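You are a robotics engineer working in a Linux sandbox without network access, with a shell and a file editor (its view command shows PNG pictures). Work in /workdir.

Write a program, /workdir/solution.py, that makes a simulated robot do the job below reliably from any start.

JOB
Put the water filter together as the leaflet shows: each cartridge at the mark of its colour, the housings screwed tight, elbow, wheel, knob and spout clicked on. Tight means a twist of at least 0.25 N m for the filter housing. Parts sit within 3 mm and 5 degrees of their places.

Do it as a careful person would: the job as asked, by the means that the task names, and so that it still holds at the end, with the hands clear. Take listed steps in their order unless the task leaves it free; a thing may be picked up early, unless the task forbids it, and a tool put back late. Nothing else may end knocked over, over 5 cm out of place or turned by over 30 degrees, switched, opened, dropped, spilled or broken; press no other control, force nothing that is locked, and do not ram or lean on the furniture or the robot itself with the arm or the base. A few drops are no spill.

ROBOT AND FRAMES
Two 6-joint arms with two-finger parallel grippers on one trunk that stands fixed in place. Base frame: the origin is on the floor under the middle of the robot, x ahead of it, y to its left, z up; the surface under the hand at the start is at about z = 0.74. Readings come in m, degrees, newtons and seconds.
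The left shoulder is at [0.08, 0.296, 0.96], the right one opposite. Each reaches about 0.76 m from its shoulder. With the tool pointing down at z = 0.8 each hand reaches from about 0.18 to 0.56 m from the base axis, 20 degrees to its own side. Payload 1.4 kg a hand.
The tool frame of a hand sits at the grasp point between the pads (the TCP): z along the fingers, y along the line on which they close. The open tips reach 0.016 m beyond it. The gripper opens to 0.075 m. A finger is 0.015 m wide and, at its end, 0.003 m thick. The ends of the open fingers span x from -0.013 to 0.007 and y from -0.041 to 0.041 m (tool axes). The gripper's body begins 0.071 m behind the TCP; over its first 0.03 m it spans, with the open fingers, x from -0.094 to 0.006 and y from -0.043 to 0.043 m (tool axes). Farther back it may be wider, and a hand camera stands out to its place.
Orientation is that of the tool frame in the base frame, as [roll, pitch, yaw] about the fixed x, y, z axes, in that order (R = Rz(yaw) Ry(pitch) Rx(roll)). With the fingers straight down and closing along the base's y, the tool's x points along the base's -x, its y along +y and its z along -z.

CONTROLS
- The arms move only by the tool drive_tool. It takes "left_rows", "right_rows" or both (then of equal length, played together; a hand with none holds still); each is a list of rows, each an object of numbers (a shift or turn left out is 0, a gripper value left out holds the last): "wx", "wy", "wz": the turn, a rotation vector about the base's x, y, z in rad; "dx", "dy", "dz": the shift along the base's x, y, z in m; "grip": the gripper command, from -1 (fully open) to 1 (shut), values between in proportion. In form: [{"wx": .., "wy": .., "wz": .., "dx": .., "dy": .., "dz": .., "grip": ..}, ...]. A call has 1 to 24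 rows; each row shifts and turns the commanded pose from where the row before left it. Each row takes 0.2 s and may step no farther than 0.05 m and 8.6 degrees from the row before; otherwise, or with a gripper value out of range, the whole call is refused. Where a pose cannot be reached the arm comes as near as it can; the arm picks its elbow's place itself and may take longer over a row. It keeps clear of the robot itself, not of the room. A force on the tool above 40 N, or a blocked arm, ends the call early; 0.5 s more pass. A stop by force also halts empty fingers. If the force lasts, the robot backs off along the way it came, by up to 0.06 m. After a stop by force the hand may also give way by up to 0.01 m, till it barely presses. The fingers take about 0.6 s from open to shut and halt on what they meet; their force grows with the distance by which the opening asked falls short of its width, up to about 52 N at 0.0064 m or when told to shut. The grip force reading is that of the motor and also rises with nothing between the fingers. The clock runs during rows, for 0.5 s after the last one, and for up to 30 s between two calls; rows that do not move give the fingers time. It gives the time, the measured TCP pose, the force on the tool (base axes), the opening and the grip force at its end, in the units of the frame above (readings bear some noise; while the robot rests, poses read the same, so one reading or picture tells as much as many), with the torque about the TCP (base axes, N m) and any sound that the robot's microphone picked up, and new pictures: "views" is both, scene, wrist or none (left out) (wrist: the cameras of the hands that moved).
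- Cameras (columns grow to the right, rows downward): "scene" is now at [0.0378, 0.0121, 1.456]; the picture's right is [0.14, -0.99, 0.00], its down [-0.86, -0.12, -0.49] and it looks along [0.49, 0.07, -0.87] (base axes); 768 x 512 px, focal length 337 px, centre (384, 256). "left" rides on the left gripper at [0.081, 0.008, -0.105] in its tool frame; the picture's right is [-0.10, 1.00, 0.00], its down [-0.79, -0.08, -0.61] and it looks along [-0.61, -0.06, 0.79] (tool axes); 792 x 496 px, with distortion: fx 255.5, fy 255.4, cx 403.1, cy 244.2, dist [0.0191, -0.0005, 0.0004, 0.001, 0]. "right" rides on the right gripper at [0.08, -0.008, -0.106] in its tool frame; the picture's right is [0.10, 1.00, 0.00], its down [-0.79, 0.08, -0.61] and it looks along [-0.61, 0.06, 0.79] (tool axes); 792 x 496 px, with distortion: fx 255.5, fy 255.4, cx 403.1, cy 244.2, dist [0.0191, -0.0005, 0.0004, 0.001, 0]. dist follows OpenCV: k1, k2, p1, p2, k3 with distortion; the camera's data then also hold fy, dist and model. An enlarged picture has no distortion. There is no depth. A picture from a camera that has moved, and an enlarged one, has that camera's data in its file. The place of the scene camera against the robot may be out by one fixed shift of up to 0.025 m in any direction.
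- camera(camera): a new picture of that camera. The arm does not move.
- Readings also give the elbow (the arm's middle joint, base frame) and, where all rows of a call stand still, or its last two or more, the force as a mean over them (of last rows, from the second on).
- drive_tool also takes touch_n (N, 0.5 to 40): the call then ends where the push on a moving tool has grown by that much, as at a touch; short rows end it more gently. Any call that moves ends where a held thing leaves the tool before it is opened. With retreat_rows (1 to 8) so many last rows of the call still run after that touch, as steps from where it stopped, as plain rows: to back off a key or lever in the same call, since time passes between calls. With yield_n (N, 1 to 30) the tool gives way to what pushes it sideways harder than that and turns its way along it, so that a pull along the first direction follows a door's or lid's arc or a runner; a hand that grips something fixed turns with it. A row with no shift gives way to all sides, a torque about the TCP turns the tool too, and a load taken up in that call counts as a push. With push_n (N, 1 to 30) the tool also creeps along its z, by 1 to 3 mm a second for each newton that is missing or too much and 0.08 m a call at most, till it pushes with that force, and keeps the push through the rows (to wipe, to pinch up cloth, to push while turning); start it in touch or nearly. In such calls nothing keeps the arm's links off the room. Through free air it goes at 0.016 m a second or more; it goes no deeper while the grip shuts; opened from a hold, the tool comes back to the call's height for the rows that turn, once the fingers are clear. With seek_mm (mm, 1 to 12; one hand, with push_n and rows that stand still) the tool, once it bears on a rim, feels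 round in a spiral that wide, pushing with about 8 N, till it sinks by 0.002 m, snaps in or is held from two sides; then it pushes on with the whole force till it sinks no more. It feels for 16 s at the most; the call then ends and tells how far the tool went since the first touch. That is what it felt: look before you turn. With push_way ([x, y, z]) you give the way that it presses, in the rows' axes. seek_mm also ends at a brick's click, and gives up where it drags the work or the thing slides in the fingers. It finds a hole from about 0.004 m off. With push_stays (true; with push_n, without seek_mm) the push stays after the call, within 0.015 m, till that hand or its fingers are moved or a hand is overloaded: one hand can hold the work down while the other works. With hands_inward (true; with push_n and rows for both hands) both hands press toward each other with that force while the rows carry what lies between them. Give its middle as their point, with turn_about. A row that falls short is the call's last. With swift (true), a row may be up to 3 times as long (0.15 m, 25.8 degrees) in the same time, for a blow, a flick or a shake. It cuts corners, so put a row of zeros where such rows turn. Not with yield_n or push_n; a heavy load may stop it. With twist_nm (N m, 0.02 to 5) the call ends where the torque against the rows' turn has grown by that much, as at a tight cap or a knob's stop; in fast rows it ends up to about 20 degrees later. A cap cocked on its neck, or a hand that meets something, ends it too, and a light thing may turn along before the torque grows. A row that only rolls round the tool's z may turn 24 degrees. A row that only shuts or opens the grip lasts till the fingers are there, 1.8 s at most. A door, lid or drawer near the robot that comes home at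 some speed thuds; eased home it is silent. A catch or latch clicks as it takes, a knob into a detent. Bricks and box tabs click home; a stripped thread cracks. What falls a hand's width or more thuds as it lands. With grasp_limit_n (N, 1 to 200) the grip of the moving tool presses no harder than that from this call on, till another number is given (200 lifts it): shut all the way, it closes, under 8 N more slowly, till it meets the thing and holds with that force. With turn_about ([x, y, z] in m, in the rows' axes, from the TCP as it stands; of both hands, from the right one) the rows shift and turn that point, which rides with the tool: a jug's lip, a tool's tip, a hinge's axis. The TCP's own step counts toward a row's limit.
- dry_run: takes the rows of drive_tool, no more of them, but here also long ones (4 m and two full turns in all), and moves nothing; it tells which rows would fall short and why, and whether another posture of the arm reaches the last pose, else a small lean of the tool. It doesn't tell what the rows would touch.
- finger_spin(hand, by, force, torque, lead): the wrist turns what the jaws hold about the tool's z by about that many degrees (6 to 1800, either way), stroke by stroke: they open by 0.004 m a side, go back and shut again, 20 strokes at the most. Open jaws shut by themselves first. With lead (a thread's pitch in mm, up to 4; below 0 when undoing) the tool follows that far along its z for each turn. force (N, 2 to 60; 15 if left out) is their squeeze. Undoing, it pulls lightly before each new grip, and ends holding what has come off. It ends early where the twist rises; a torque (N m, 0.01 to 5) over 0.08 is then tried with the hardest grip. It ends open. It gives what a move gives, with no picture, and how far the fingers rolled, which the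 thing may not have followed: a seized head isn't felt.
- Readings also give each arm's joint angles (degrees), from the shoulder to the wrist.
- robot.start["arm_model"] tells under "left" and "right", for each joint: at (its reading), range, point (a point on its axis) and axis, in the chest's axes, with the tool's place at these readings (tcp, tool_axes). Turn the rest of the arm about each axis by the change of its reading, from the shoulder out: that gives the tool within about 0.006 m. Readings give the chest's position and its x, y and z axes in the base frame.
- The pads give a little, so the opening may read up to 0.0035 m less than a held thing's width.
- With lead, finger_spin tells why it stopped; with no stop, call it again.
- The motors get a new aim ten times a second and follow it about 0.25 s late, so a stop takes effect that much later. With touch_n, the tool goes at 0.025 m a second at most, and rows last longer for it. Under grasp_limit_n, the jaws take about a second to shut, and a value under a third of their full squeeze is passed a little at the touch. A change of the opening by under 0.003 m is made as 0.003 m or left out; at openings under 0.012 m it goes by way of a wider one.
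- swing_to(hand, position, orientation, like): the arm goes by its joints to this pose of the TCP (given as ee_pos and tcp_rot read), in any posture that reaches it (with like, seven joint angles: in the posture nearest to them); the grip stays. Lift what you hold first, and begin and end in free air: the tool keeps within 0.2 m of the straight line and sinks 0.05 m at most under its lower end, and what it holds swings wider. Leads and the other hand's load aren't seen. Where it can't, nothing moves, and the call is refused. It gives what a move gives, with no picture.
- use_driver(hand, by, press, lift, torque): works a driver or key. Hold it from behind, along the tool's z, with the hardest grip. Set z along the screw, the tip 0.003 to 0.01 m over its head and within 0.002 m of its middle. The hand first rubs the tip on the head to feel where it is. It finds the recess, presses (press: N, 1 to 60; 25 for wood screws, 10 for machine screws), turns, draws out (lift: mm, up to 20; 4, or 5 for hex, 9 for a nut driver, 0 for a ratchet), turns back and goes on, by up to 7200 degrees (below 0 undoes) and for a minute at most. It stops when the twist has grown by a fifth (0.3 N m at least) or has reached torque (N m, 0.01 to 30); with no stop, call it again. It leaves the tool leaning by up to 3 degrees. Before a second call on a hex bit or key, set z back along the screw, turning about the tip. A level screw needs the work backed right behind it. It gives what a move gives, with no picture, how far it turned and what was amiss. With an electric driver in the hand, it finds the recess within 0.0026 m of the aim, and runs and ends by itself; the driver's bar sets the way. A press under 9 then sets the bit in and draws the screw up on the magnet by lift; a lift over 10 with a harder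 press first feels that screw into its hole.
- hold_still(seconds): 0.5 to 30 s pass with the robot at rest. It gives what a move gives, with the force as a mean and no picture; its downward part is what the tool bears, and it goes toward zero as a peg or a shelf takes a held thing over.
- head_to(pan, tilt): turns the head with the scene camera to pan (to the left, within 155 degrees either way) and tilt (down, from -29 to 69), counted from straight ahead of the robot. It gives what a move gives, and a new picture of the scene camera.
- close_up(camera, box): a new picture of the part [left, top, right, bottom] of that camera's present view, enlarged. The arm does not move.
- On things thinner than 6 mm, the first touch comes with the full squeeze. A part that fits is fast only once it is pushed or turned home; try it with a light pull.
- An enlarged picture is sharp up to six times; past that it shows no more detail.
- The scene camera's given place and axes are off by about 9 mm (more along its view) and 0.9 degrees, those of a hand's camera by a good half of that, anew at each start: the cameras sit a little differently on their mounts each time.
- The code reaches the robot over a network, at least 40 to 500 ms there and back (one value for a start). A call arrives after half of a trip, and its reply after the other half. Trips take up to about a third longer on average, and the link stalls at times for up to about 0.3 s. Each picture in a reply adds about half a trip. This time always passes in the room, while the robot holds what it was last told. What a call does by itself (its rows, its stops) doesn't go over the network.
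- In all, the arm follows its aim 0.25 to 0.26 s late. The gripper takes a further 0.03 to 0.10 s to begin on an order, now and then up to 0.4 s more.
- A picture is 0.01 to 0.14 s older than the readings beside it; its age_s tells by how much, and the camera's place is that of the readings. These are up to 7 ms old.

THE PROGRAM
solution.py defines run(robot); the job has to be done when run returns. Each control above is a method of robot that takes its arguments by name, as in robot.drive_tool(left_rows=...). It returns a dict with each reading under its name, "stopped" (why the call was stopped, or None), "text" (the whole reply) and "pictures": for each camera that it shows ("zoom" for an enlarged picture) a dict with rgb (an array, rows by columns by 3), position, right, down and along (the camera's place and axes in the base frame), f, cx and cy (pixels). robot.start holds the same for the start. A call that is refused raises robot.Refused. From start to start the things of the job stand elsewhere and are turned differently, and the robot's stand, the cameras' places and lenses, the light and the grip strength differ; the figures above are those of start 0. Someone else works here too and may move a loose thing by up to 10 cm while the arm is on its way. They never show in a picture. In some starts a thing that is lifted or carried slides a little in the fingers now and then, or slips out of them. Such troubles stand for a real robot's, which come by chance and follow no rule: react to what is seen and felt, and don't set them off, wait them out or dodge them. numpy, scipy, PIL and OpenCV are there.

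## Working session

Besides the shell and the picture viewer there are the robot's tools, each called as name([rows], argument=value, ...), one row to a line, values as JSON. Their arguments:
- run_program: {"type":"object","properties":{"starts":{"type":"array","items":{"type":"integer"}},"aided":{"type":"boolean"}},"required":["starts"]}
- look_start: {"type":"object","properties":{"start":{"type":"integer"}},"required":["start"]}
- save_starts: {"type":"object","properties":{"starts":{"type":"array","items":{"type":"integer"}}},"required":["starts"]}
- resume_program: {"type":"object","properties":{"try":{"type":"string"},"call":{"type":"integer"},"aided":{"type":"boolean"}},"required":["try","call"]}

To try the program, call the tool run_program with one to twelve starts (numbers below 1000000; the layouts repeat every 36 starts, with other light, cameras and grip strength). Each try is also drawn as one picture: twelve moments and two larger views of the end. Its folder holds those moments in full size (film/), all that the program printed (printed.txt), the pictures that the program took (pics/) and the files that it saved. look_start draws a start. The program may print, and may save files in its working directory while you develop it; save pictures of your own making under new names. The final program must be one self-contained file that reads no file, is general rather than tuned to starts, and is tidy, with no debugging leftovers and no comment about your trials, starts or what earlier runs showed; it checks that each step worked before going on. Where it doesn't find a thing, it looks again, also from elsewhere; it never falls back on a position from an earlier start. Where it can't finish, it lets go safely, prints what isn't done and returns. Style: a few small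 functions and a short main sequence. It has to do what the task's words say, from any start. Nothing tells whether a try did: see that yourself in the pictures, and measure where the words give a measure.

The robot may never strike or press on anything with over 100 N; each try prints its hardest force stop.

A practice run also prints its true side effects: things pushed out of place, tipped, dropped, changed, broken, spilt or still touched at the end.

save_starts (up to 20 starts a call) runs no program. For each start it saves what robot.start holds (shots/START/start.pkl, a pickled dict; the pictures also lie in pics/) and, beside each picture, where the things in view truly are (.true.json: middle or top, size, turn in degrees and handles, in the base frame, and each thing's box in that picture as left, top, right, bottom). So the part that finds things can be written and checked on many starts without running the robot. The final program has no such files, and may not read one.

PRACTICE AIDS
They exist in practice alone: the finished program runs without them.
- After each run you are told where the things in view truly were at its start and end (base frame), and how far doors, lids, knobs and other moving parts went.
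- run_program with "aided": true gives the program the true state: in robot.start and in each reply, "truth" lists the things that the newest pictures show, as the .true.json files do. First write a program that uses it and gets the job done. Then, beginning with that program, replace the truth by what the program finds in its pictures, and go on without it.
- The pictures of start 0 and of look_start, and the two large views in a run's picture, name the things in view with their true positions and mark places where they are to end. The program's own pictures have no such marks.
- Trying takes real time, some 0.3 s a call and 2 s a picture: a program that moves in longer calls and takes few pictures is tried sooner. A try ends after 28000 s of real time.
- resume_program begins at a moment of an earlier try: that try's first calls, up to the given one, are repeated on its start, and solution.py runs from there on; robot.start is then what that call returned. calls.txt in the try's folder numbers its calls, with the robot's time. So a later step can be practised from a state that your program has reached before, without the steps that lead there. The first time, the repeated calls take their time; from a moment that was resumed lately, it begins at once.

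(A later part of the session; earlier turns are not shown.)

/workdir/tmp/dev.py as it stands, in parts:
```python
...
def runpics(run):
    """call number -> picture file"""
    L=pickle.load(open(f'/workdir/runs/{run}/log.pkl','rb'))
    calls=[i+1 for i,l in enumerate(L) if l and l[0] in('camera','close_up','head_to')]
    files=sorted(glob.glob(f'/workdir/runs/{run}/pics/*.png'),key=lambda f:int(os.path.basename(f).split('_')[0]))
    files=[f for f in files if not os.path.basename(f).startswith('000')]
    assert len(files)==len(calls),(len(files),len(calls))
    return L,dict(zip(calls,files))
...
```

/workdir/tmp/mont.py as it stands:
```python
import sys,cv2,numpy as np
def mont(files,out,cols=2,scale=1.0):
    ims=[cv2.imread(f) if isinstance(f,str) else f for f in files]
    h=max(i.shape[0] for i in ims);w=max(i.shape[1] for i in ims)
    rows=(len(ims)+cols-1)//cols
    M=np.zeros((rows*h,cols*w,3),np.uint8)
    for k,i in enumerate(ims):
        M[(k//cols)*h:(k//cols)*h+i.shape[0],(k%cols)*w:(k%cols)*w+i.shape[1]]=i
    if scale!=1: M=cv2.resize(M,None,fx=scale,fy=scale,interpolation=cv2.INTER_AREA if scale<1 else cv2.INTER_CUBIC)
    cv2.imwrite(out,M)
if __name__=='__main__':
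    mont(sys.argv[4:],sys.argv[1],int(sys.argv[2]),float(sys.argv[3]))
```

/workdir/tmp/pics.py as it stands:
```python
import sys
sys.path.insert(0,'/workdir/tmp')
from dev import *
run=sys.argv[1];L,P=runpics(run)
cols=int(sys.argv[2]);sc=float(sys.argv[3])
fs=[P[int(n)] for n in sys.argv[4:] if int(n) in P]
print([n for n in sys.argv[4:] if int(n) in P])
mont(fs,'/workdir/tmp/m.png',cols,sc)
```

```bash
cd /workdir && cat > tmp/t60.py <<'E'
exec(open('tmp/dev.py').read())
L,P=runpics('028_start7')
print(P[68],P[70])
a=cv2.imread(P[68]);b=cv2.imread(P[70])
L,P=runpics('028_start0')
print(sorted(P)[:12])
ks=[k for k in sorted(P) if L[k-1][0]=='camera'][:3]
print(ks)
c=cv2.imread(P[ks[0]])
c=cv2.resize(c[0:256,100:484],(792,528),interpolation=cv2.INTER_CUBIC)[:496]
d=cv2.imread(P[ks[-1]]);d=cv2.resize(d[0:256,200:584],(792,528),interpolation=cv2.INTER_CUBIC)[:496]
cv2.imwrite('tmp/m.png',np.vstack([np.hstack([a,b]),np.hstack([c,d])]))
E
python tmp/t60.py
```

```text
/workdir/runs/028_start7/pics/087_zoom.png /workdir/runs/028_start7/pics/089_zoom.png
[4, 5, 6, 7, 8, 9, 10, 11, 12, 13, 14, 15]
[5, 7, 33]
```

View /workdir/tmp/m.png

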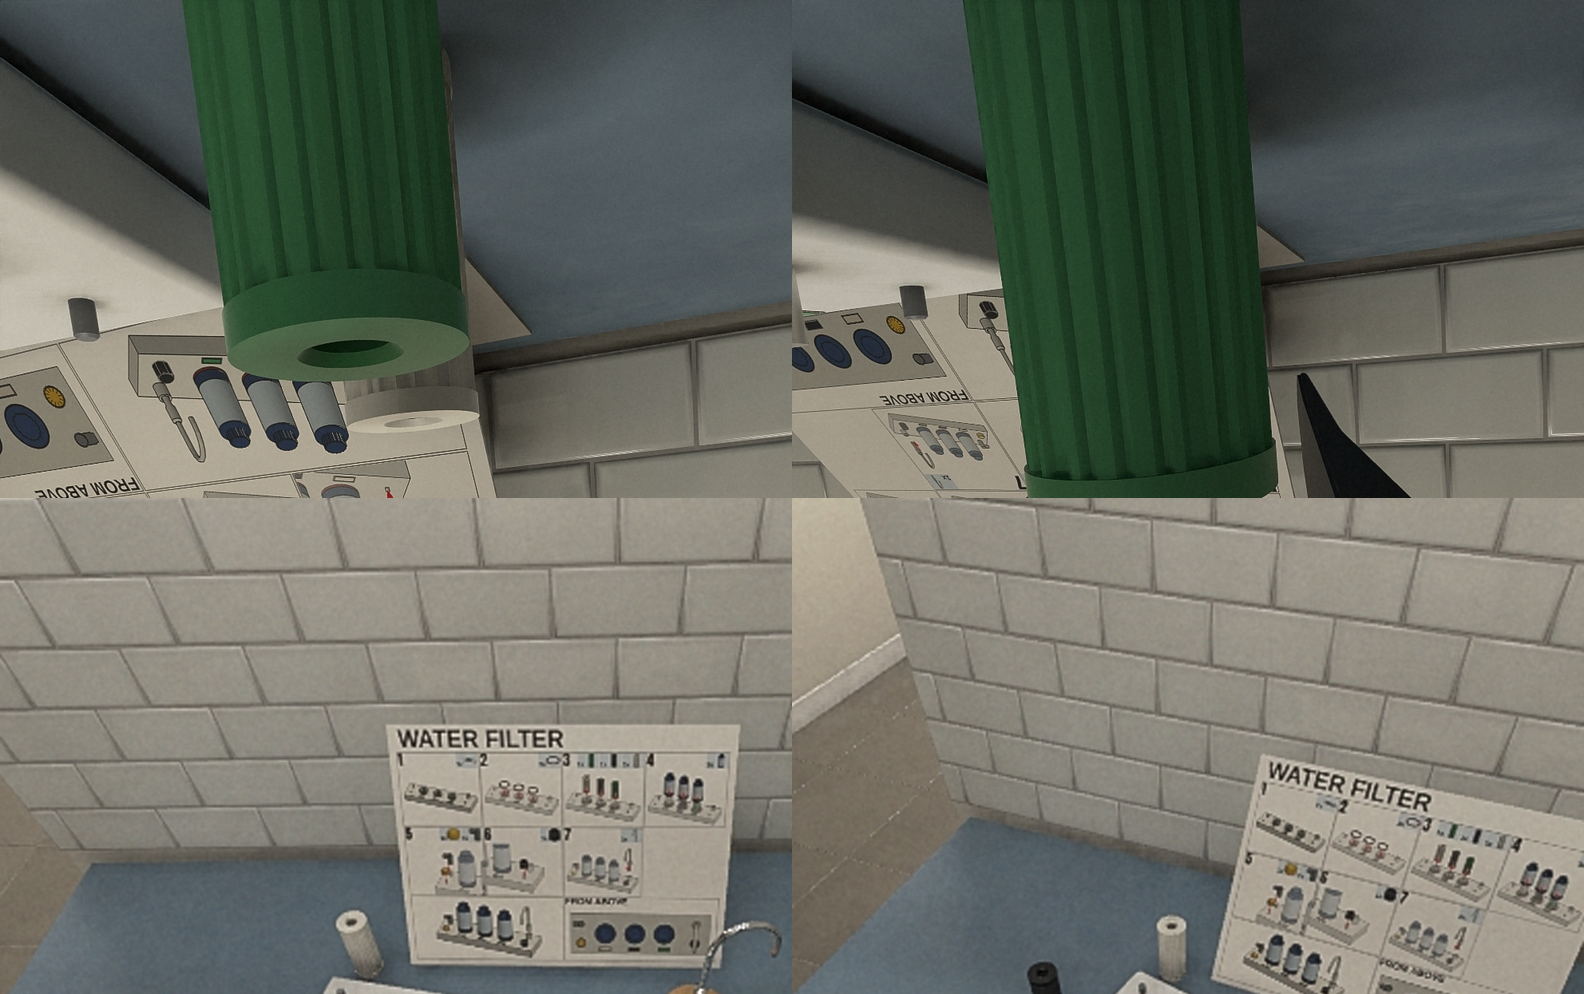

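```bash
cd /workdir && cat tmp/t43.py
```

```text
import sys;sys.path.insert(0,'/workdir/tmp')
from t40 import *
for run in sys.argv[1:]:
  L=pickle.load(open(f'/workdir/runs/{run}/log.pkl','rb'))
  for hand in SIDE:
    st=pickle.load(open('/workdir/shots/%d/start.pkl'%(int(run.split('start')[1])),'rb'));C=pose_of(st,hand);q0=inverse(hand,C);t0=0
    for i,l in enumerate(L):
        if not l or l[0]!='drive_tool': continue
        name,k,r=l;rows=k.get(hand+'_rows');T=pose_of(r,hand);q=inverse(hand,T)
        if rows:
            for row in rows[:int(re.findall(r'row (\d+)',r['stopped'])[0]) if r['stopped'] else 99]:
                s=np.array([row.get(x,0) for x in ROW_KEYS]);C=nudged(C,s,C[:3,3])
            lag=(inverse(hand,C)-q)/DEG
            F,M=np.array(r[hand+'_ft_force']),np.array(r[hand+'_ft_torque']);_,pts,ax=forward(hand,q)
            tau=-((np.cross(T[:3,3]-pts,F)+M)*ax).sum(1)
            d=step_between(T,C,T[:3,3]);blk=bool(r['stopped'] and 'block' in r['stopped'])
            if norm(d[:3])>0.075 or blk: print(run[4:],i+1,hand[0],len(rows),r['stopped'][11:17] if blk else '','lag',lag.round(1),'mm %.0f deg %.1f'%(norm(d[:3])/MM,norm(d[3:])/DEG),'moved',(q-q0).round(3)/DEG,'dt %.1f'%(r['time_s']-t0),'BLOCK' if blk else '')
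        if r['stopped']: C=T
        q0=q;t0=r['time_s']
```

```bash
cd /workdir && grep -v "  fit" runs/028_start2/log.txt | sed -n '/STEP 12/,$p' | cut -c1-170 | head -120
```

```text
[210 264s] === STEP 12 spout
[210 264s] take spout right h22 l72 [ 0.  0. 88.]
[219 286s] gripped spout 7.9 err [-0.38  0.19  0.18]
[222 290s] bring True h-25 l72 [ 0.58 -0.02  0.78]
[226 294s] POSTURE spout right h-25 l73
[227 296s]    down 50 [ 2.99  0.55 54.41] [-0.7 -1.4 -1.7]
[228 297s]    down 47 [ 1.11  1.6  51.42] [ 1.1  1.4 -0.1]
[229 298s]    down 44 [-0.53 -1.19 46.28] [ 0.8  0.7 -1. ]
[230 299s]    down 41 [-0.44  0.5  45.26] [ 0.8  1.  -0.1]
[231 300s]    down 38 [ 0.49 -0.34 42.67] [ 0.4  0.8 -1. ]
[232 301s]    down 35 [-0.12  0.01 41.47] [-1.2 -0.9 -1.5]
[233 302s]    down 32 [ 0.11 -0.15 36.08] [1.3 1.4 0.2]
[234 302s]    down 29 [ 0.77  0.71 34.07] [ 1.2  1.8 -0.7]
[235 303s]    down 26 [ 0.16 -0.11 31.29] [1.2 1.6 0.3]
[236 304s]    down 23 [-0.03 -1.1  26.92] [1.6 2.6 0. ]
[237 305s]    down 20 [-1.38 -0.17 21.92] [-1.3 -1.7 -0.2]
[238 306s]    down 17 [ 0.01  0.85 20.81] [-1.  -0.6  0.1]
[239 307s]    down 14 [ 0.53  1.02 20.2 ] [-0.9 -2.1  0.8]
[240 307s]    down 11 [ 1.03  0.53 17.44] [ 0.  -0.5  0.7]
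[241 308s]    down 8 [ 0.82  0.3  12.95] [ 0.5  0.  -0.1]
[242 309s]    down 5 [ 0.86  0.33 10.95] [0.4 0.6 0.1]
[243 310s]    down 2 [0.85 0.57 8.36] [-1.  -1.5  1.1]
[244 311s]    down -1 [0.77 0.58 5.07] [-2.5 -2.6  2.4]
[245 312s]    down -4 [0.89 0.5  2.58] [ 1.2  0.8 -0.7]
[246 312s]    down -7 [1.51 0.39 1.49] [-0.2 -0.2  0.3]
[247 313s]    down -10 [ 1.99 -0.06  1.1 ] [-2.4 -1.1  1.9]
[251 315s] lined up off [ 1.48 -0.89 39.4 ] tilt [ 0.23 -0.59  0.2 ] F [ 3.2  2.3 -2.3] M [-0.01 -0.01  0.  ] w 7.9
[251 315s] TRIAL spout aim [0 0] landed [ 1.99 -0.06  1.1 ] end [ 1.99 -0.06  1.1 ] OK base moved [-0.11 -0.01  0.  ]
[252 317s]    down 36 [ 0.56 -0.46 40.22] [-2.5 -2.9 -1. ]
[253 318s]    down 33 [ 1.22 -0.4  39.92] [-0.5 -0.7 -0.1]
[254 319s]    down 30 [ 1.34  0.33 38.91] [ 2.4  2.2 -0.5]
[255 320s]    down 27 [ 0.15  0.74 36.11] [-0.1  0.4 -0.4]
[256 321s]    down 24 [-0.54  0.71 32.73] [-1.9 -2.6  0.1]
[257 322s]    down 21 [-0.35  0.03 28.75] [-0.8 -1.5 -0.7]
[258 323s]    down 18 [-0.02  0.87 26.34] [0.8 1.1 0.9]
[259 323s]    down 15 [ 0.29 -0.33 24.27] [-0.5  0.3  1. ]
[260 324s]    down 12 [-0.35  0.17 21.68] [-1.7 -1.5  1.2]
[261 325s]    down 9 [ 1.54  0.24 21.79] [-2.5 -3.   2.5]
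[262 326s]    down 6 [ 2.01  1.49 21.99] [-0.1 -0.4  1.8]
[264 332s]    coaxed [-5.28 -5.82 20.94] [ 0.2 -0.5  4.1]
[265 334s]    relaxed [-6.12 -7.13 23.18] [ 1.6  2.2 -0.3]
[269 335s] lined up off [ 2.73  1.03 42.96] tilt [ 1.44 -1.03 -0.12] F [-2.  -3.  -1.3] M [ 0.03 -0.03  0.03] w 7.9
[269 335s] TRIAL spout aim [-0.92  2.  ] landed [ 1.09  3.49 21.99] end [-7.04 -5.12 23.18] fail base moved [ 0.02  0.01 -0.  ]
[270 337s]    down 40 [-0.54  0.86 42.4 ] [-0.4 -1.7 -0.6]
[271 338s]    down 37 [ 0.02  1.15 42.6 ] [0.7 1.6 0. ]
[272 339s]    down 34 [ 0.64  1.42 41.1 ] [1.4 1.  0.6]
[273 340s]    down 31 [ 0.34 -1.08 37.33] [-0.1  0.6 -0.8]
[274 341s]    down 28 [ 0.48 -0.82 36.24] [ 0.8 -0.3  0.4]
[275 342s]    down 25 [-0.61 -0.43 33.44] [ 0.3  0.2 -0.3]
[276 342s]    down 22 [-0.86 -1.06 28.36] [-0.9 -1.  -0.1]
[277 343s]    down 19 [ 0.04 -0.16 26.04] [-2.9 -4.3 -0.3]
[278 344s]    down 16 [ 0.54  0.77 24.53] [ 0.   0.  -0.3]
[279 345s]    down 13 [ 0.49  0.98 21.14] [-0.3 -0.2  0. ]
[280 346s]    down 10 [ 2.07  1.62 21.04] [0.7 1.2 0.9]
[281 347s]    down 7 [ 2.97  2.23 20.75] [-1.4 -0.1  1.5]
[283 353s]    coaxed [-3.46 -5.09 19.12] [-0.1 -0.9  4.8]
[284 355s]    relaxed [-1.6  -7.81 22.17] [ 2.7  3.  -1.6]
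[288 356s] lined up off [ 1.55 -0.58 43.96] tilt [-0.34 -0.29  0.03] F [-1.5 -2.5 -1.9] M [ 0.02 -0.03  0.01] w 7.9
[288 356s] TRIAL spout aim [-2.   -0.92] landed [ 0.97  1.31 20.75] end [-3.6  -8.73 22.17] fail base moved [0.01 0.   0.  ]
[289 358s]    down 41 [ 0.06  0.84 43.36] [ 1.3  1.2 -0.7]
[290 359s]    down 38 [-0.02 -0.76 40.39] [-2.5 -2.  -0.2]
[291 360s]    down 35 [ 0.57  0.49 41.16] [-0.4  0.  -0.1]
[292 361s]    down 32 [ 0.49  0.56 39.27] [-0.6 -0.8  0.9]
[293 362s]    down 29 [-0.12  0.36 36.89] [0.9 1.2 0.3]
[294 362s]    down 26 [-0.09  0.3  35.3 ] [0.3 0.2 0.3]
[295 363s]    down 23 [ 0.78  0.35 32.69] [ 1.   0.5 -0.4]
[296 364s]    down 20 [-1.51  0.47 28.62] [0.8 1.1 0.2]
[297 365s]    down 17 [-0.16 -0.58 26.83] [-0.2 -0.2 -0.1]
[298 366s]    down 14 [-0.88  0.77 21.72] [-1.  -1.3 -0.4]
[299 366s]    down 11 [ 1.19  0.72 21.41] [-0.5  0.  -0.1]
[300 367s]    down 8 [ 1.89  1.54 21.22] [-0.5  0.3  1.5]
[301 368s]    down 5 [ 2.59  1.83 20.94] [-0.3 -0.5  1.2]
[303 375s]    coaxed [-2.14 -5.88 19.61] [-1.5 -2.2  2.7]
[304 376s]    relaxed [-1.69 -8.39 22.26] [0.9 1.5 0.3]
[308 378s] lined up off [ 3.83 -0.96 43.79] tilt [-0.34  0.04 -0.2 ] F [-0.8 -0.4 -1.9] M [ 0.   -0.01 -0.01] w 7.9
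[308 378s] TRIAL spout aim [ 0.92 -2.  ] landed [ 3.51 -0.17 20.94] end [ -0.77 -10.39  22.26] fail base moved [ 0.02  0.   -0.  ]
[309 379s]    down 41 [ 1.23 -0.48 48.22] [-0.6 -1.2  0. ]
[310 380s]    down 38 [ 0.54  0.45 46.11] [-0.9 -1.3 -0.2]
[311 381s]    down 35 [ 0.73  0.15 44.02] [-1.   0.8  0.2]
[312 382s]    down 32 [-0.29  0.62 41.23] [2.3 1.7 0.2]
[313 383s]    down 29 [ 1.38 -1.1  37.94] [ 2.5  3.3 -1.4]
[314 384s]    down 26 [-1.44  0.71 34.55] [0.2 0.  0.6]
[315 384s]    down 23 [-0.48  0.16 32.46] [-0.7  0.9  0. ]
[316 385s]    down 20 [-1.04  0.2  27.76] [-0.2 -0.6  0.1]
[317 386s]    down 17 [-0.17 -0.18 24.06] [-1.  -1.3  0.1]
[318 387s]    down 14 [ 0.45  0.68 21.45] [ 0.1  0.2 -0.5]
[319 388s]    down 11 [ 2.06  1.54 21.16] [-0.2  0.9 -0.4]
[320 389s]    down 8 [ 2.86  2.37 21.05] [-0.5 -0.2  0.1]
[322 395s]    coaxed [-5.23 -6.91 19.99] [ 0.1 -0.6  3.8]
[323 397s]    relaxed [ -4.71 -10.37  22.33] [-1.9 -1.1 -2. ]
[327 398s] lined up off [ 2.06  0.28 44.65] tilt [0.3  0.09 0.02] F [-0.5 -1.  -0.2] M [ 0.01 -0.06 -0.01] w 7.9
[327 398s] TRIAL spout aim [2.   0.92] landed [ 4.86  3.28 21.05] end [-2.71 -9.45 22.33] fail base moved [-0.01 -0.01  0.  ]
[328 400s]    down 42 [ 0.4  0.5 46.9] [-0.5 -2.  -0.4]
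[329 401s]    down 39 [ 0.99  0.31 46.8 ] [-0.4 -0.4  0.4]
[330 402s]    down 36 [ 0.87  1.14 44.2 ] [ 0.3 -0.7  0.6]
[331 402s]    down 33 [ 0.47  1.14 41.22] [ 1.7  1.9 -0.3]
[332 403s]    down 30 [-0.27 -0.64 37.45] [-0.3 -0.4  0.2]
[333 404s]    down 27 [-1.04 -0.99 34.27] [-0.5 -1.5  0. ]
[334 405s]    down 24 [-0.5  -0.88 31.37] [-3.4 -4.6 -0.3]
[335 406s]    down 21 [-0.08  0.32 29.25] [-2.2 -1.8 -1.4]
[336 406s]    down 18 [ 0.07  0.39 25.86] [-1.  -0.4 -0.1]
[337 407s]    down 15 [-0.13  0.91 23.46] [-0.4 -0.1  0.1]
[338 408s]    down 12 [ 1.16  0.7  21.68] [ 0.5  0.3 -0.3]
[339 409s]    down 9 [ 1.99  1.43 21.38] [-0.1 -0.3  0.3]
[340 410s]    down 6 [ 3.69  2.13 21.09] [ 0.  -0.3  1.1]
[342 416s]    coaxed [-2.86 -3.65 19.65] [-1.3 -1.9  3.3]
[343 418s]    relaxed [-3.48 -4.2  21.69] [0.9 1.1 0.1]
[347 419s] lined up off [ 2.21 -0.96 43.59] tilt [-0.2  -0.22 -0.02] F [-2.8 -2.3  0. ] M [ 0.01 -0.04 -0.01] w 7.9
[348 421s]    down 41 [-0.14 -0.01 44.46] [ 1.6  1.9 -0.9]
[349 422s]    down 38 [-0.05 -0.62 42.57] [-2.5 -2.3  0.5]
[350 423s]    down 35 [ 0.55  1.31 43.16] [-1.1 -1.6  0.5]
[351 424s]    down 32 [ 0.7   0.2  40.38] [ 0.6  1.3 -0.7]
[352 425s]    down 29 [ 0.17  0.43 38.29] [-1.   0.5  0.1]
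[353 425s]    down 26 [-0.07  0.96 33.99] [-1.5 -1.2  0.4]
[354 426s]    down 23 [-0.51 -0.5  31.62] [ 0.1 -0.9  0. ]
[355 427s]    down 20 [ 0.19  0.06 29.12] [0.3 0.7 0.3]
[356 428s]    down 17 [ 0.35  0.18 26.12] [-0.1  0.2 -0.4]
[357 429s]    down 14 [-0.9   0.5  22.54] [ 3.2  3.  -1.2]
[358 430s]    down 11 [ 0.48  0.4  21.84] [0.9 1.1 0.6]
[359 430s]    down 8 [ 2.52  1.11 21.45] [-1.5 -0.4  0.7]
```

```bash
cd /workdir && sed -n '/STEP 12/,$p' runs/028_start2/log.txt | grep -v " down " | cut -c1-170 | sed -n '1,22p;44,140p'; python tmp/pics.py 028_start2 2 1 249 250 251 226
```

```text
[210 264s] === STEP 12 spout
[210 264s] take spout right h22 l72 [ 0.  0. 88.]
[213 278s]   fit look spout share 0.77 n 195 at [ 637.85 -171.55  745.94] step [-3.69  0.13  2.81] [-0.34 -0.29 -1.68] sd [0.73 0.29 0.2 ]
[215 281s]   fit look spout share 0.82 n 156 at [ 638.36 -169.56  746.43] step [0.56 1.94 0.45] [-0.01  0.13 -0.17] sd [0.5  0.27 0.3 ]
[219 286s] gripped spout 7.9 err [-0.38  0.19  0.18]
[222 290s] bring True h-25 l72 [ 0.58 -0.02  0.78]
[224 294s]   fit look_at_base base share 0.91 n 266 at [533.98 140.27 740.  ] step [-0.65  0.77 -0.  ] [-0.    0.    0.06] sd [0.34 0.15 0.1 ]
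[225 294s]   fit look_at_base base share 0.00 n 0 at [533.98 140.27 740.  ] step [-0.  0.  0.] [-0.  0. -0.] sd [1.3 1.3 1.3]
[226 294s]   fit look_in_hand spout share 0.55 n 125 at [577.85 -19.91 827.84] step [ 0.4  -0.08  0.59] [-0.33  0.36  0.51] sd [0.57 0.31 0.22]
[226 294s]   fit look_in_hand spout share 0.60 n 123 at [579.88 -20.85 827.85] step [ 1.56 -0.57  0.58] [-0.62 -0.21  0.45] sd [0.93 0.38 0.26]
[226 294s]   fit look_in_hand spout share 0.57 n 115 at [593.82 -26.86 830.83] step [ 6.17 -2.75  2.82] [ 7.13 16.52  0.56] sd [1.17 0.43 0.52]
[226 294s]   fit look_in_hand spout share 0.54 n 117 at [580.23 -20.86 830.86] step [ 3.08 -1.3   3.61] [-10.63 -22.15   0.47] sd [1.19 0.49 0.51]
[226 294s]   fit look_in_hand spout share 0.42 n 107 at [629.43 -42.27 835.29] step [12.4  -5.31 -3.49] [ 8.28 19.21  0.53] sd [0.85 0.36 0.98]
[226 294s]   fit look_in_hand spout share 0.29 n 125 at [532.74   0.17 848.32] step [ 7.07 -3.26  0.82] [-4.64 -8.77  1.06] sd [1.29 0.7  0.58]
[226 294s] POSTURE spout right h-25 l73
[249 315s]   fit look_at_base base share 0.92 n 250 at [533.93 140.28 740.  ] step [-0.11 -0.01 -0.  ] [-0.    0.   -0.02] sd [0.38 0.16 0.1 ]
[250 315s]   fit look_at_base base share 0.00 n 0 at [533.93 140.28 740.  ] step [-0.  0.  0.] [ 0. -0.  0.] sd [1.3 1.3 1.3]
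[251 315s]   fit look_in_hand spout share 0.60 n 126 at [577.3  -17.97 814.4 ] step [ 0.75 -0.39  0.57] [-0.39 -0.03  0.63] sd [0.63 0.32 0.24]
[251 315s]   fit look_in_hand spout share 0.65 n 124 at [578.39 -18.43 814.35] step [ 1.65 -0.82  0.52] [-0.41 -0.16  0.4 ] sd [0.82 0.35 0.26]
[251 315s]   fit look_in_hand spout share 0.61 n 111 at [599.56 -28.04 817.92] step [ 8.3  -3.91  2.52] [ 5.85 13.05  0.66] sd [1.07 0.36 0.61]
[251 315s]   fit look_in_hand spout share 0.50 n 119 at [576.26 -17.52 819.08] step [ 2.87 -1.28  5.2 ] [-10.2  -20.58   0.36] sd [1.25 0.53 0.58]
[251 315s]   fit look_in_hand spout share 0.47 n 107 at [630.77 -38.64 823.2 ] step [13.42 -5.88 -2.35] [ 9.71 17.87  1.92] sd [0.8  0.36 1.18]
[288 356s] lined up off [ 1.55 -0.58 43.96] tilt [-0.34 -0.29  0.03] F [-1.5 -2.5 -1.9] M [ 0.02 -0.03  0.01] w 7.9
[288 356s] TRIAL spout aim [-2.   -0.92] landed [ 0.97  1.31 20.75] end [-3.6  -8.73 22.17] fail base moved [0.01 0.   0.  ]
[303 375s]    coaxed [-2.14 -5.88 19.61] [-1.5 -2.2  2.7]
[304 376s]    relaxed [-1.69 -8.39 22.26] [0.9 1.5 0.3]
[306 378s]   fit look_at_base base share 0.91 n 266 at [533.95 140.28 740.  ] step [ 0.02  0.   -0.  ] [-0.  0.  0.] sd [0.34 0.15 0.1 ]
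[307 378s]   fit look_at_base base share 0.00 n 0 at [533.95 140.28 740.  ] step [ 0. -0. -0.] [ 0. -0.  0.] sd [1.3 1.3 1.3]
[308 378s]   fit look_in_hand spout share 0.62 n 119 at [577.48 -20.3  818.79] step [-0.16  0.16  0.37] [0.05 0.32 0.07] sd [0.57 0.29 0.44]
[308 378s]   fit look_in_hand spout share 0.69 n 123 at [575.51 -19.35 819.57] step [-0.72  0.3   1.16] [0.57 1.23 0.14] sd [0.79 0.34 0.25]
[308 378s] lined up off [ 3.83 -0.96 43.79] tilt [-0.34  0.04 -0.2 ] F [-0.8 -0.4 -1.9] M [ 0.   -0.01 -0.01] w 7.9
[308 378s] TRIAL spout aim [ 0.92 -2.  ] landed [ 3.51 -0.17 20.94] end [ -0.77 -10.39  22.26] fail base moved [ 0.02  0.   -0.  ]
[322 395s]    coaxed [-5.23 -6.91 19.99] [ 0.1 -0.6  3.8]
[323 397s]    relaxed [ -4.71 -10.37  22.33] [-1.9 -1.1 -2. ]
[325 398s]   fit look_at_base base share 0.91 n 263 at [533.95 140.28 740.  ] step [-0.01 -0.01 -0.  ] [-0.  0. -0.] sd [0.35 0.15 0.1 ]
[326 398s]   fit look_at_base base share 0.00 n 0 at [533.95 140.28 740.  ] step [ 0. -0. -0.] [ 0. -0. -0.] sd [1.3 1.3 1.3]
[327 398s]   fit look_in_hand spout share 0.63 n 119 at [578.56 -18.44 819.65] step [-0.16  0.11  0.32] [0.07 0.26 0.14] sd [0.58 0.3  0.43]
[327 398s]   fit look_in_hand spout share 0.68 n 122 at [576.33 -17.49 820.48] step [-0.69  0.38  1.18] [ 0.51  1.36 -0.  ] sd [0.8  0.33 0.25]
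[327 398s] lined up off [ 2.06  0.28 44.65] tilt [0.3  0.09 0.02] F [-0.5 -1.  -0.2] M [ 0.01 -0.06 -0.01] w 7.9
[327 398s] TRIAL spout aim [2.   0.92] landed [ 4.86  3.28 21.05] end [-2.71 -9.45 22.33] fail base moved [-0.01 -0.01  0.  ]
[342 416s]    coaxed [-2.86 -3.65 19.65] [-1.3 -1.9  3.3]
[343 418s]    relaxed [-3.48 -4.2  21.69] [0.9 1.1 0.1]
[345 419s]   fit look_at_base base share 0.90 n 262 at [533.95 140.28 740.  ] step [-0.    0.01 -0.  ] [-0.  0.  0.] sd [0.36 0.16 0.1 ]
[346 419s]   fit look_at_base base share 0.00 n 0 at [533.95 140.28 740.  ] step [ 0.  0. -0.] [ 0. -0. -0.] sd [1.3 1.3 1.3]
[347 419s]   fit look_in_hand spout share 0.59 n 118 at [577.33 -18.69 818.59] step [-0.14  0.13  0.56] [0.06 0.35 0.12] sd [0.64 0.34 0.45]
[347 419s]   fit look_in_hand spout share 0.60 n 117 at [580.05 -19.84 819.1 ] step [ 0.7  -0.36  0.99] [-0.37 -0.85  0.42] sd [1.16 0.48 0.29]
[347 419s]   fit look_in_hand spout share 0.65 n 108 at [597.24 -27.77 821.95] step [ 5.9  -2.79  2.24] [ 6.62 14.02  0.81] sd [1.05 0.36 0.64]
[347 419s]   fit look_in_hand spout share 0.50 n 114 at [577.44 -18.76 823.68] step [ 2.29 -0.98  5.67] [-10.04 -20.71   0.09] sd [1.37 0.55 0.66]
[347 419s]   fit look_in_hand spout share 0.36 n 105 at [634.4  -44.49 826.49] step [12.47 -5.62 -7.55] [ 7.3  15.13  0.84] sd [0.86 0.58 1.07]
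[347 419s]   fit look_in_hand spout share 0.40 n 127 at [530.68   2.51 839.35] step [10.61 -5.03 -2.89] [-2.27 -4.38  0.88] sd [1.23 0.63 0.45]
[347 419s] lined up off [ 2.21 -0.96 43.59] tilt [-0.2  -0.22 -0.02] F [-2.8 -2.3  0. ] M [ 0.01 -0.04 -0.01] w 7.9
[362 438s]    coaxed [-3.44 -5.87 19.93] [ 0.  -3.   3.7]
[363 439s]    relaxed [-4.47 -7.87 22.1 ] [-0.9 -1.7 -0.4]
[365 441s]   fit look_at_base base share 0.91 n 265 at [533.96 140.28 740.  ] step [ 0.02  0.   -0.  ] [-0.  0.  0.] sd [0.35 0.15 0.1 ]
[366 441s]   fit look_at_base base share 0.00 n 0 at [533.96 140.28 740.  ] step [0. 0. 0.] [-0.  0.  0.] sd [1.3 1.3 1.3]
[367 441s]   fit look_in_hand spout share 0.61 n 119 at [577.46 -20.7  821.26] step [-0.14  0.15  0.37] [0.05 0.27 0.08] sd [0.59 0.29 0.4 ]
[367 441s]   fit look_in_hand spout share 0.65 n 122 at [575.42 -19.75 822.03] step [-0.71  0.36  1.17] [0.53 1.22 0.14] sd [0.83 0.35 0.27]
[367 441s] lined up off [ 4.22 -1.03 46.26] tilt [ 0.16 -0.23 -0.19] F [ 0.6  1.1 -1.5] M [-0.02 -0.07 -0.06] w 7.9
[383 460s]    coaxed [-4.2  -4.38 19.7 ] [-0.6 -0.5  4.5]
[384 461s]    relaxed [-4.62 -5.28 22.16] [ 1.4  0.8 -1.2]
[386 463s]   fit look_at_base base share 0.91 n 261 at [533.95 140.28 740.  ] step [-0.03 -0.01 -0.  ] [-0.    0.   -0.01] sd [0.36 0.16 0.1 ]
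[387 463s]   fit look_at_base base share 0.00 n 0 at [533.95 140.28 740.  ] step [0. 0. 0.] [-0.  0.  0.] sd [1.3 1.3 1.3]
[388 463s]   fit look_in_hand spout share 0.60 n 119 at [576.3  -18.26 818.62] step [-0.14  0.15  0.3 ] [-0.01  0.22  0.08] sd [0.59 0.3  0.44]
[388 463s]   fit look_in_hand spout share 0.68 n 122 at [574.07 -17.21 819.51] step [-0.8   0.37  1.22] [0.52 1.23 0.25] sd [0.83 0.34 0.25]
[388 463s] lined up off [ 0.44 -4.06 44.51] tilt [-1.02  0.65  0.26] F [-0.6  0.1 -1.6] M [ 0.02 -0.05  0.  ] w 7.9
[403 482s]    coaxed [ 0.42  0.15 11.5 ] [ 1.  -3.3  1.1]
[404 484s]    relaxed [ 1.62  0.44 11.99] [ 0.5 -1.7 -2.2]
[406 490s]    coaxed [-1.77  1.26  0.59] [ 1.5 -0.9  0.3]
[407 491s]    relaxed [-0.37  1.16  2.83] [ 1.9  1.  -0.2]
[409 498s]    coaxed [-1.75  1.61  0.37] [ 2.  -0.9  2.7]
[410 500s]    relaxed [0.02 0.53 4.17] [ 2.2  2.1 -2.2]
[411 501s] press 7.0 off [-1.27 -1.06 -0.72] tilt [-0.04  1.39  1.1 ] F [2.9 1.6 5.1] M [ 0.05 -0.03 -0.01] w 7.9
[412 502s] press 8.5 off [-0.85 -0.99 -1.33] tilt [-0.12  1.6   0.97] F [4.1 4.5 6.8] M [ 0.04 -0.02 -0.03] w 7.9
[413 503s] press 10.0 off [-2.79 -1.99 -2.05] tilt [-0.17  1.69  1.26] F [3.3 2.5 7.3] M [ 0.05 -0.08  0.02] w 7.9
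[414 504s] press 11.5 off [-1.74 -2.31 -3.24] tilt [-0.4   1.47  1.31] F [ 1.8  1.3 10. ] M [ 0.07 -0.07  0.04] w 7.9
[415 505s] press 13.0 off [-1.86 -3.16 -4.25] tilt [-0.68  1.47  1.33] F [ 1.8  1.9 10.1] M [ 0.05 -0.08  0.05] w 7.9
[416 506s] press 14.5 off [-1.93 -4.14 -4.85] tilt [-0.87  1.43  1.35] F [ 1.9  1.8 12.8] M [ 0.02 -0.13  0.02] w 7.9
[417 506s]   !! drive_tool None {'heard': 'snap'}
[417 506s] press 16.0 off [-2.85 -3.32 -6.53] tilt [-1.6   1.27  2.54] F [ 4.6  3.  14.6] M [-0.24  0.26 -0.05] w 7.9
[418 509s] relaxed off [-0.85  0.62  1.1 ] tilt [-0.61  1.27  1.36] F [2.8 6.3 0.2] M [ 0.01  0.39 -0.13] w 7.9
[421 513s]   fit look_at_base base share 0.91 n 222 at [533.87 140.26 740.  ] step [-0.14 -0.04 -0.  ] [-0.    0.   -0.02] sd [0.5  0.18 0.1 ]
[422 513s]   fit look_at_base base share 0.00 n 0 at [533.87 140.26 740.  ] step [ 0. -0.  0.] [-0.  0. -0.] sd [1.3 1.3 1.3]
[423 513s]   fit look spout share 0.80 n 185 at [578.25 -15.72 776.12] step [0.31 0.73 1.12] [0.6  0.63 1.44] sd [0.88 0.43 0.27]
[423 513s] measured off [-0.7   0.37  1.12] tilt [-0.57  0.66  1.44] F [ 1.3  2.  -1.7] M [ 0.03 -0.02  0.04] w 15.8
[423 513s] RESULT spout True [-0.7   0.37  1.12 -0.57  0.66  1.44]
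[423 513s] cpu 39.908292202
['249', '250', '251', '226']
```

View /workdir/tmp/m.png

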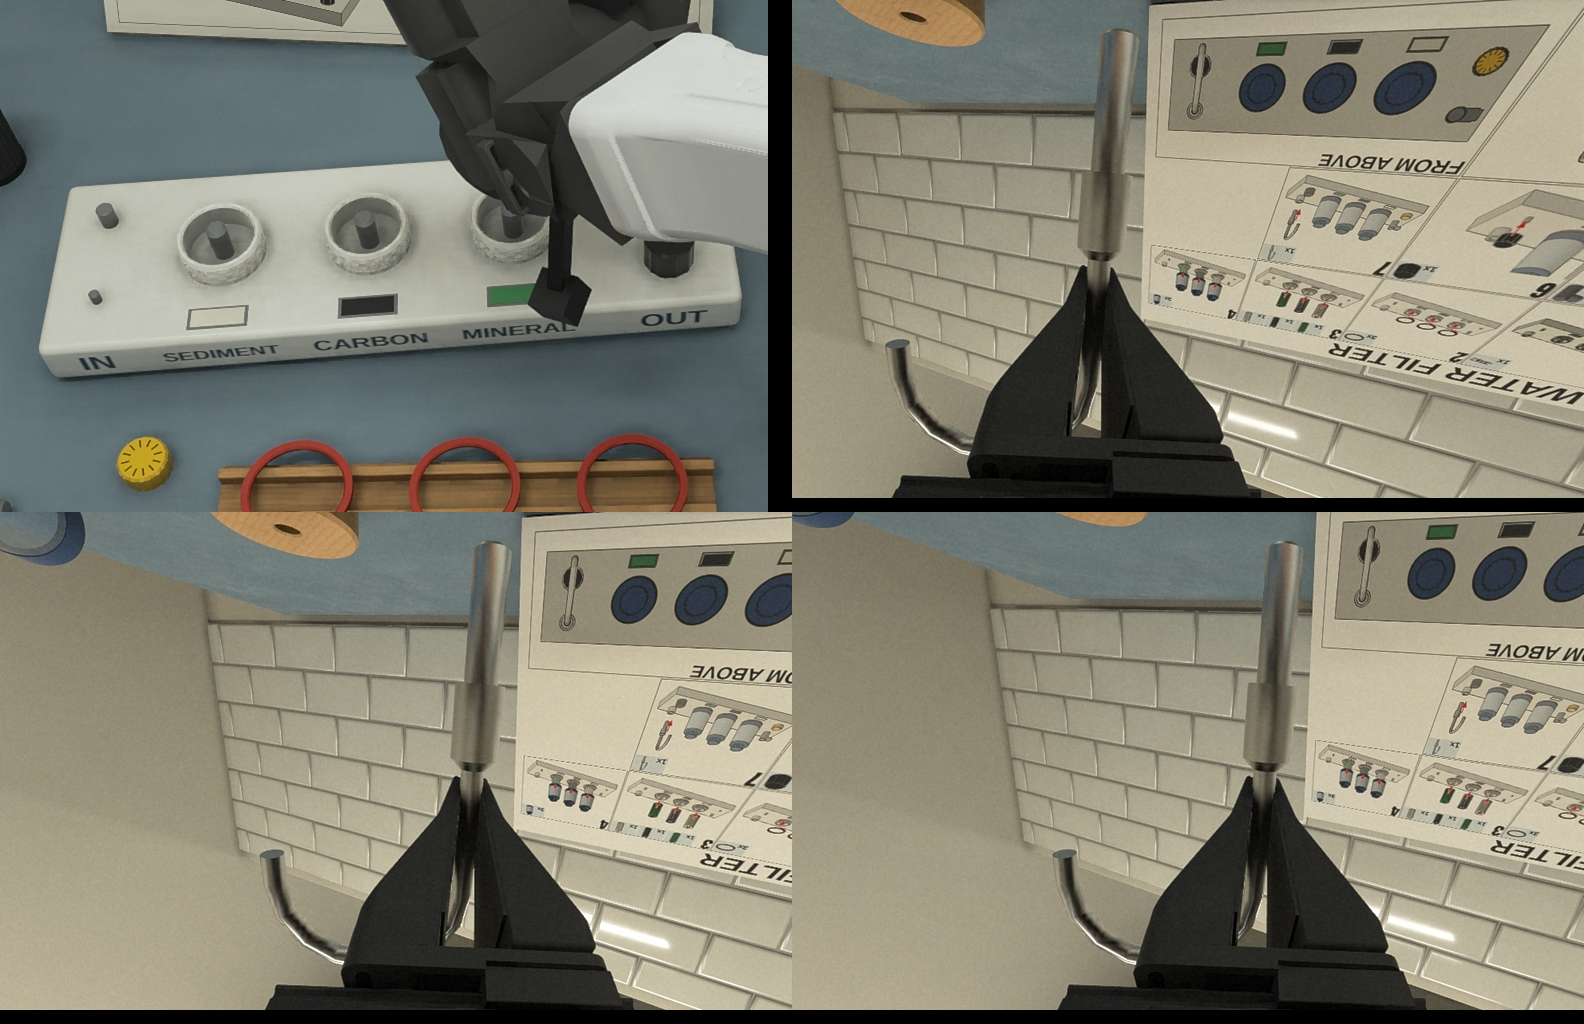

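```bash
cd /workdir && python tmp/t43.py 028_start{0,1,2,3,4,5,6,7} 026_start{0,1,2,3} 2>&1 | cut -c1-190 | head -90
```

```text
start0 372 l 1  lag [-0.1  5.   3.5  1.4  6.6 -0. ] mm 76 deg 11.9 moved [-0.23  0.29 -0.34  0.46  0.06 -0.17] dt 1.2 
start0 373 l 1  lag [-0.1  5.7  3.2  2.1  7.2  0.2] mm 82 deg 13.2 moved [-0.06 -0.17  0.52 -0.57  0.11 -0.17] dt 1.2 
start1 410 l 1  lag [ 0.1  4.5  3.5  4.1 -0.3  0.1] mm 77 deg 12.2 moved [-0.06 -0.06  0.23 -0.17  0.   -0.06] dt 0.8 
start1 411 l 1  lag [-0.1  5.1  3.8  4.5 -0.1  0. ] mm 85 deg 13.4 moved [ 0.11 -0.    0.06  0.06 -0.17  0.  ] dt 0.8 
start1 412 l 1  lag [ 0.1  5.8  3.6  5.3 -0.2  0.1] mm 92 deg 14.7 moved [-0.17 -0.17  0.52 -0.34  0.11 -0.06] dt 0.8 
start1 413 l 1  lag [ 0.1  5.9  4.6  5.4 -0.1 -0. ] mm 99 deg 15.8 moved [ 0.    0.46 -0.63  0.4  -0.11  0.11] dt 0.8 
start1 266 r 1  lag [ 0.1  3.4  4.   4.8  0.2 -0.3] mm 77 deg 12.3 moved [-0.06  0.17 -0.34  0.46  0.11 -0.  ] dt 0.8 
start1 267 r 1  lag [ 0.   4.2  3.9  5.9  0.3 -0.3] mm 87 deg 14.0 moved [ 0.06 -0.17  0.46 -0.34 -0.11 -0.06] dt 0.8 
start1 268 r 1  lag [-0.   4.7  4.3  6.4  0.4 -0.6] mm 96 deg 15.4 moved [ 0.06  0.06  0.    0.23 -0.06  0.29] dt 0.9 
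start1 269 r 1  lag [ 0.1  5.1  4.9  7.   0.3 -0.5] mm 105 deg 17.1 moved [-0.11  0.23 -0.23  0.06  0.17 -0.11] dt 0.8 
start2 200 r 1  lag [-0.1  3.8  3.   7.  -0.3 -0.2] mm 81 deg 13.9 moved [ 0.   -0.06  0.23 -0.06 -0.06 -0.06] dt 0.8 
start2 201 r 1  lag [ 0.   4.   4.   7.2 -0.3 -0.2] mm 91 deg 15.2 moved [-0.17  0.29 -0.57  0.69 -0.06  0.  ] dt 1.0 
start2 202 r 1  lag [-0.1  4.4  4.6  7.7 -0.3  0. ] mm 100 deg 16.7 moved [ 0.17  0.17 -0.23  0.29  0.   -0.23] dt 0.8 
start2 203 r 1  lag [ 0.   5.2  4.4  9.1 -0.4 -0.1] mm 110 deg 18.7 moved [-0.11 -0.23  0.63 -0.63  0.06  0.06] dt 0.9 
start2 204 r 1  lag [-0.   5.6  4.7 10.1 -0.5 -0.2] mm 119 deg 20.4 moved [ 0.06  0.17  0.06 -0.23  0.    0.11] dt 0.8 
start2 414 r 1  lag [ 0.2  4.   2.5  8.   3.9 -0.7] mm 82 deg 15.7 moved [-0.06  0.11 -0.    0.    0.06 -0.23] dt 0.8 
start2 415 r 1  lag [ 0.2  4.5  3.1  8.6  4.6 -1. ] mm 93 deg 17.7 moved [ 0.    0.06 -0.17  0.52  0.11  0.23] dt 0.9 
start2 416 r 1  lag [ 0.2  5.   3.5  9.3  5.3 -1.2] mm 104 deg 19.7 moved [ 0.06  0.   -0.    0.29  0.06  0.11] dt 0.8 
start2 417 r 1  lag [ 0.4  5.5  4.  11.   4.8  0.2] mm 115 deg 20.9 moved [-0.23  0.11 -0.06 -0.63  1.26 -1.38] dt 0.9 
start3 221 l 2  lag [-0.1  3.7  0.6  9.7  0.5 -0.3] mm 79 deg 14.0 moved [ 0.11 -0.17  0.57 -0.34  0.06  0.06] dt 1.2 
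start5 265 l 1  lag [0.1 4.8 2.4 4.2 5.3 0.1] mm 77 deg 12.6 moved [-0.06  0.17 -0.23  0.34  0.11 -0.06] dt 0.8 
start5 266 l 1  lag [ 0.1  5.4  2.5  4.8  6.  -0. ] mm 85 deg 14.1 moved [-0.06 -0.06  0.23 -0.17  0.    0.11] dt 0.8 
start5 267 l 1  lag [-0.1  5.9  2.7  5.5  6.8  0.1] mm 92 deg 15.5 moved [ 0.17  0.11  0.17 -0.29 -0.11 -0.11] dt 0.9 
start5 406 r 1  lag [0.1 4.7 2.3 6.9 0.  0.2] mm 83 deg 13.8 moved [-0.06 -0.23  0.52 -0.52  0.   -0.06] dt 0.8 
start5 407 r 1  lag [0.2 5.1 2.8 7.3 0.1 0.1] mm 92 deg 15.3 moved [-0.    0.11 -0.17  0.23 -0.06  0.06] dt 0.9 
start5 408 r 1  lag [0.1 5.5 3.5 7.5 0.1 0.2] mm 101 deg 16.5 moved [ 0.    0.23 -0.34  0.57 -0.06 -0.11] dt 0.8 
start5 409 r 1 row 1  lag [ 0.2  6.2  4.   8.9 -0.1  0.1] mm 115 deg 19.1 moved [-0.06 -0.11 -0.17 -0.74  0.17  0.06] dt 1.5 BLOCK
start6 228 l 1  lag [0.3 3.  2.6 7.8 0.3 0.2] mm 79 deg 13.5 moved [-0.06  0.    0.    0.29  0.06 -0.  ] dt 0.8 
start6 229 l 1  lag [0.2 3.5 3.  9.  0.5 0.3] mm 90 deg 15.4 moved [ 0.06  0.11 -0.    0.06 -0.06 -0.  ] dt 0.8 
start6 230 l 1  lag [ 0.2  4.1  3.2 10.5  0.6  0.3] mm 102 deg 17.7 moved [ 0.   -0.    0.23 -0.34 -0.    0.  ] dt 0.8 
start6 231 l 1 row 1  lag [ 0.3  5.1  3.7 12.3  0.7  0.2] mm 122 deg 21.1 moved [-0.06 -0.4  -0.17 -0.63 -0.11  0.06] dt 1.5 BLOCK
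start7 201 r 1  lag [ 0.2  4.2  2.6  7.5 -0.3  0.2] mm 83 deg 14.3 moved [-0.29  0.06 -0.06  0.06  0.17  0.  ] dt 1.1 
start7 202 r 1  lag [ 0.1  4.7  2.9  8.3 -0.2  0.2] mm 92 deg 15.9 moved [ 0.17  0.06  0.    0.   -0.11 -0.  ] dt 1.1 
start7 203 r 1  lag [ 0.   5.2  3.3  9.1 -0.1  0.1] mm 101 deg 17.6 moved [ 0.06  0.06  0.    0.   -0.06  0.11] dt 1.0 
start7 204 r 1  lag [ 0.1  5.8  3.3 10.4 -0.1 -0. ] mm 111 deg 19.5 moved [-0.06 -0.11  0.4  -0.46  0.06  0.11] dt 1.1 
start7 205 r 1 row 1  lag [ 0.1  6.8  3.7 11.9  0.1  0.1] mm 128 deg 22.4 moved [ 0.   -0.4  -0.11 -0.69 -0.11 -0.11] dt 1.6 BLOCK
Traceback (most recent call last):
  File "/workdir/tmp/t43.py", line 4, in <module>
    L=pickle.load(open(f'/workdir/runs/{run}/log.pkl','rb'))
                  ~~~~^^^^^^^^^^^^^^^^^^^^^^^^^^^^^^^^^^^^^
FileNotFoundError: [Errno 2] No such file or directory: '/workdir/runs/026_start0/log.pkl'
```

```bash
cd /workdir && cat > solution.py <<'E'
def run(robot):
    s = robot.start
    hand = max(("left", "right"), key=lambda h: s[h + "_ft_force"][2])
    def show(tag, r):
        print(tag, r["time_s"], r[hand + "_ee_pos"], r[hand + "_tcp_rot"], "F", r[hand + "_ft_force"], "M", r[hand + "_ft_torque"], r.get("stopped"), r.get("heard"))
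    show("start", s)
    for f in (16, 20, 24, 28):
        r = robot.drive_tool(**{hand + "_rows": [{"dz": 0.0}] * 3}, push_n=f, push_way=[0, 0, -1])
        show("push %d" % f, r)
        if f == 16: print(r["text"][:900])
        show("  idle", robot.hold_still(seconds=0.5))
        if "snap" in (r.get("heard") or ""): break
    show("  zero", robot.drive_tool(**{hand + "_rows": [{"dz": 0.0}] * 2}))
    for i in range(4):
        show("  up", robot.drive_tool(**{hand + "_rows": [{"dz": 0.02}]}))
E
```

```text
(no output)
```

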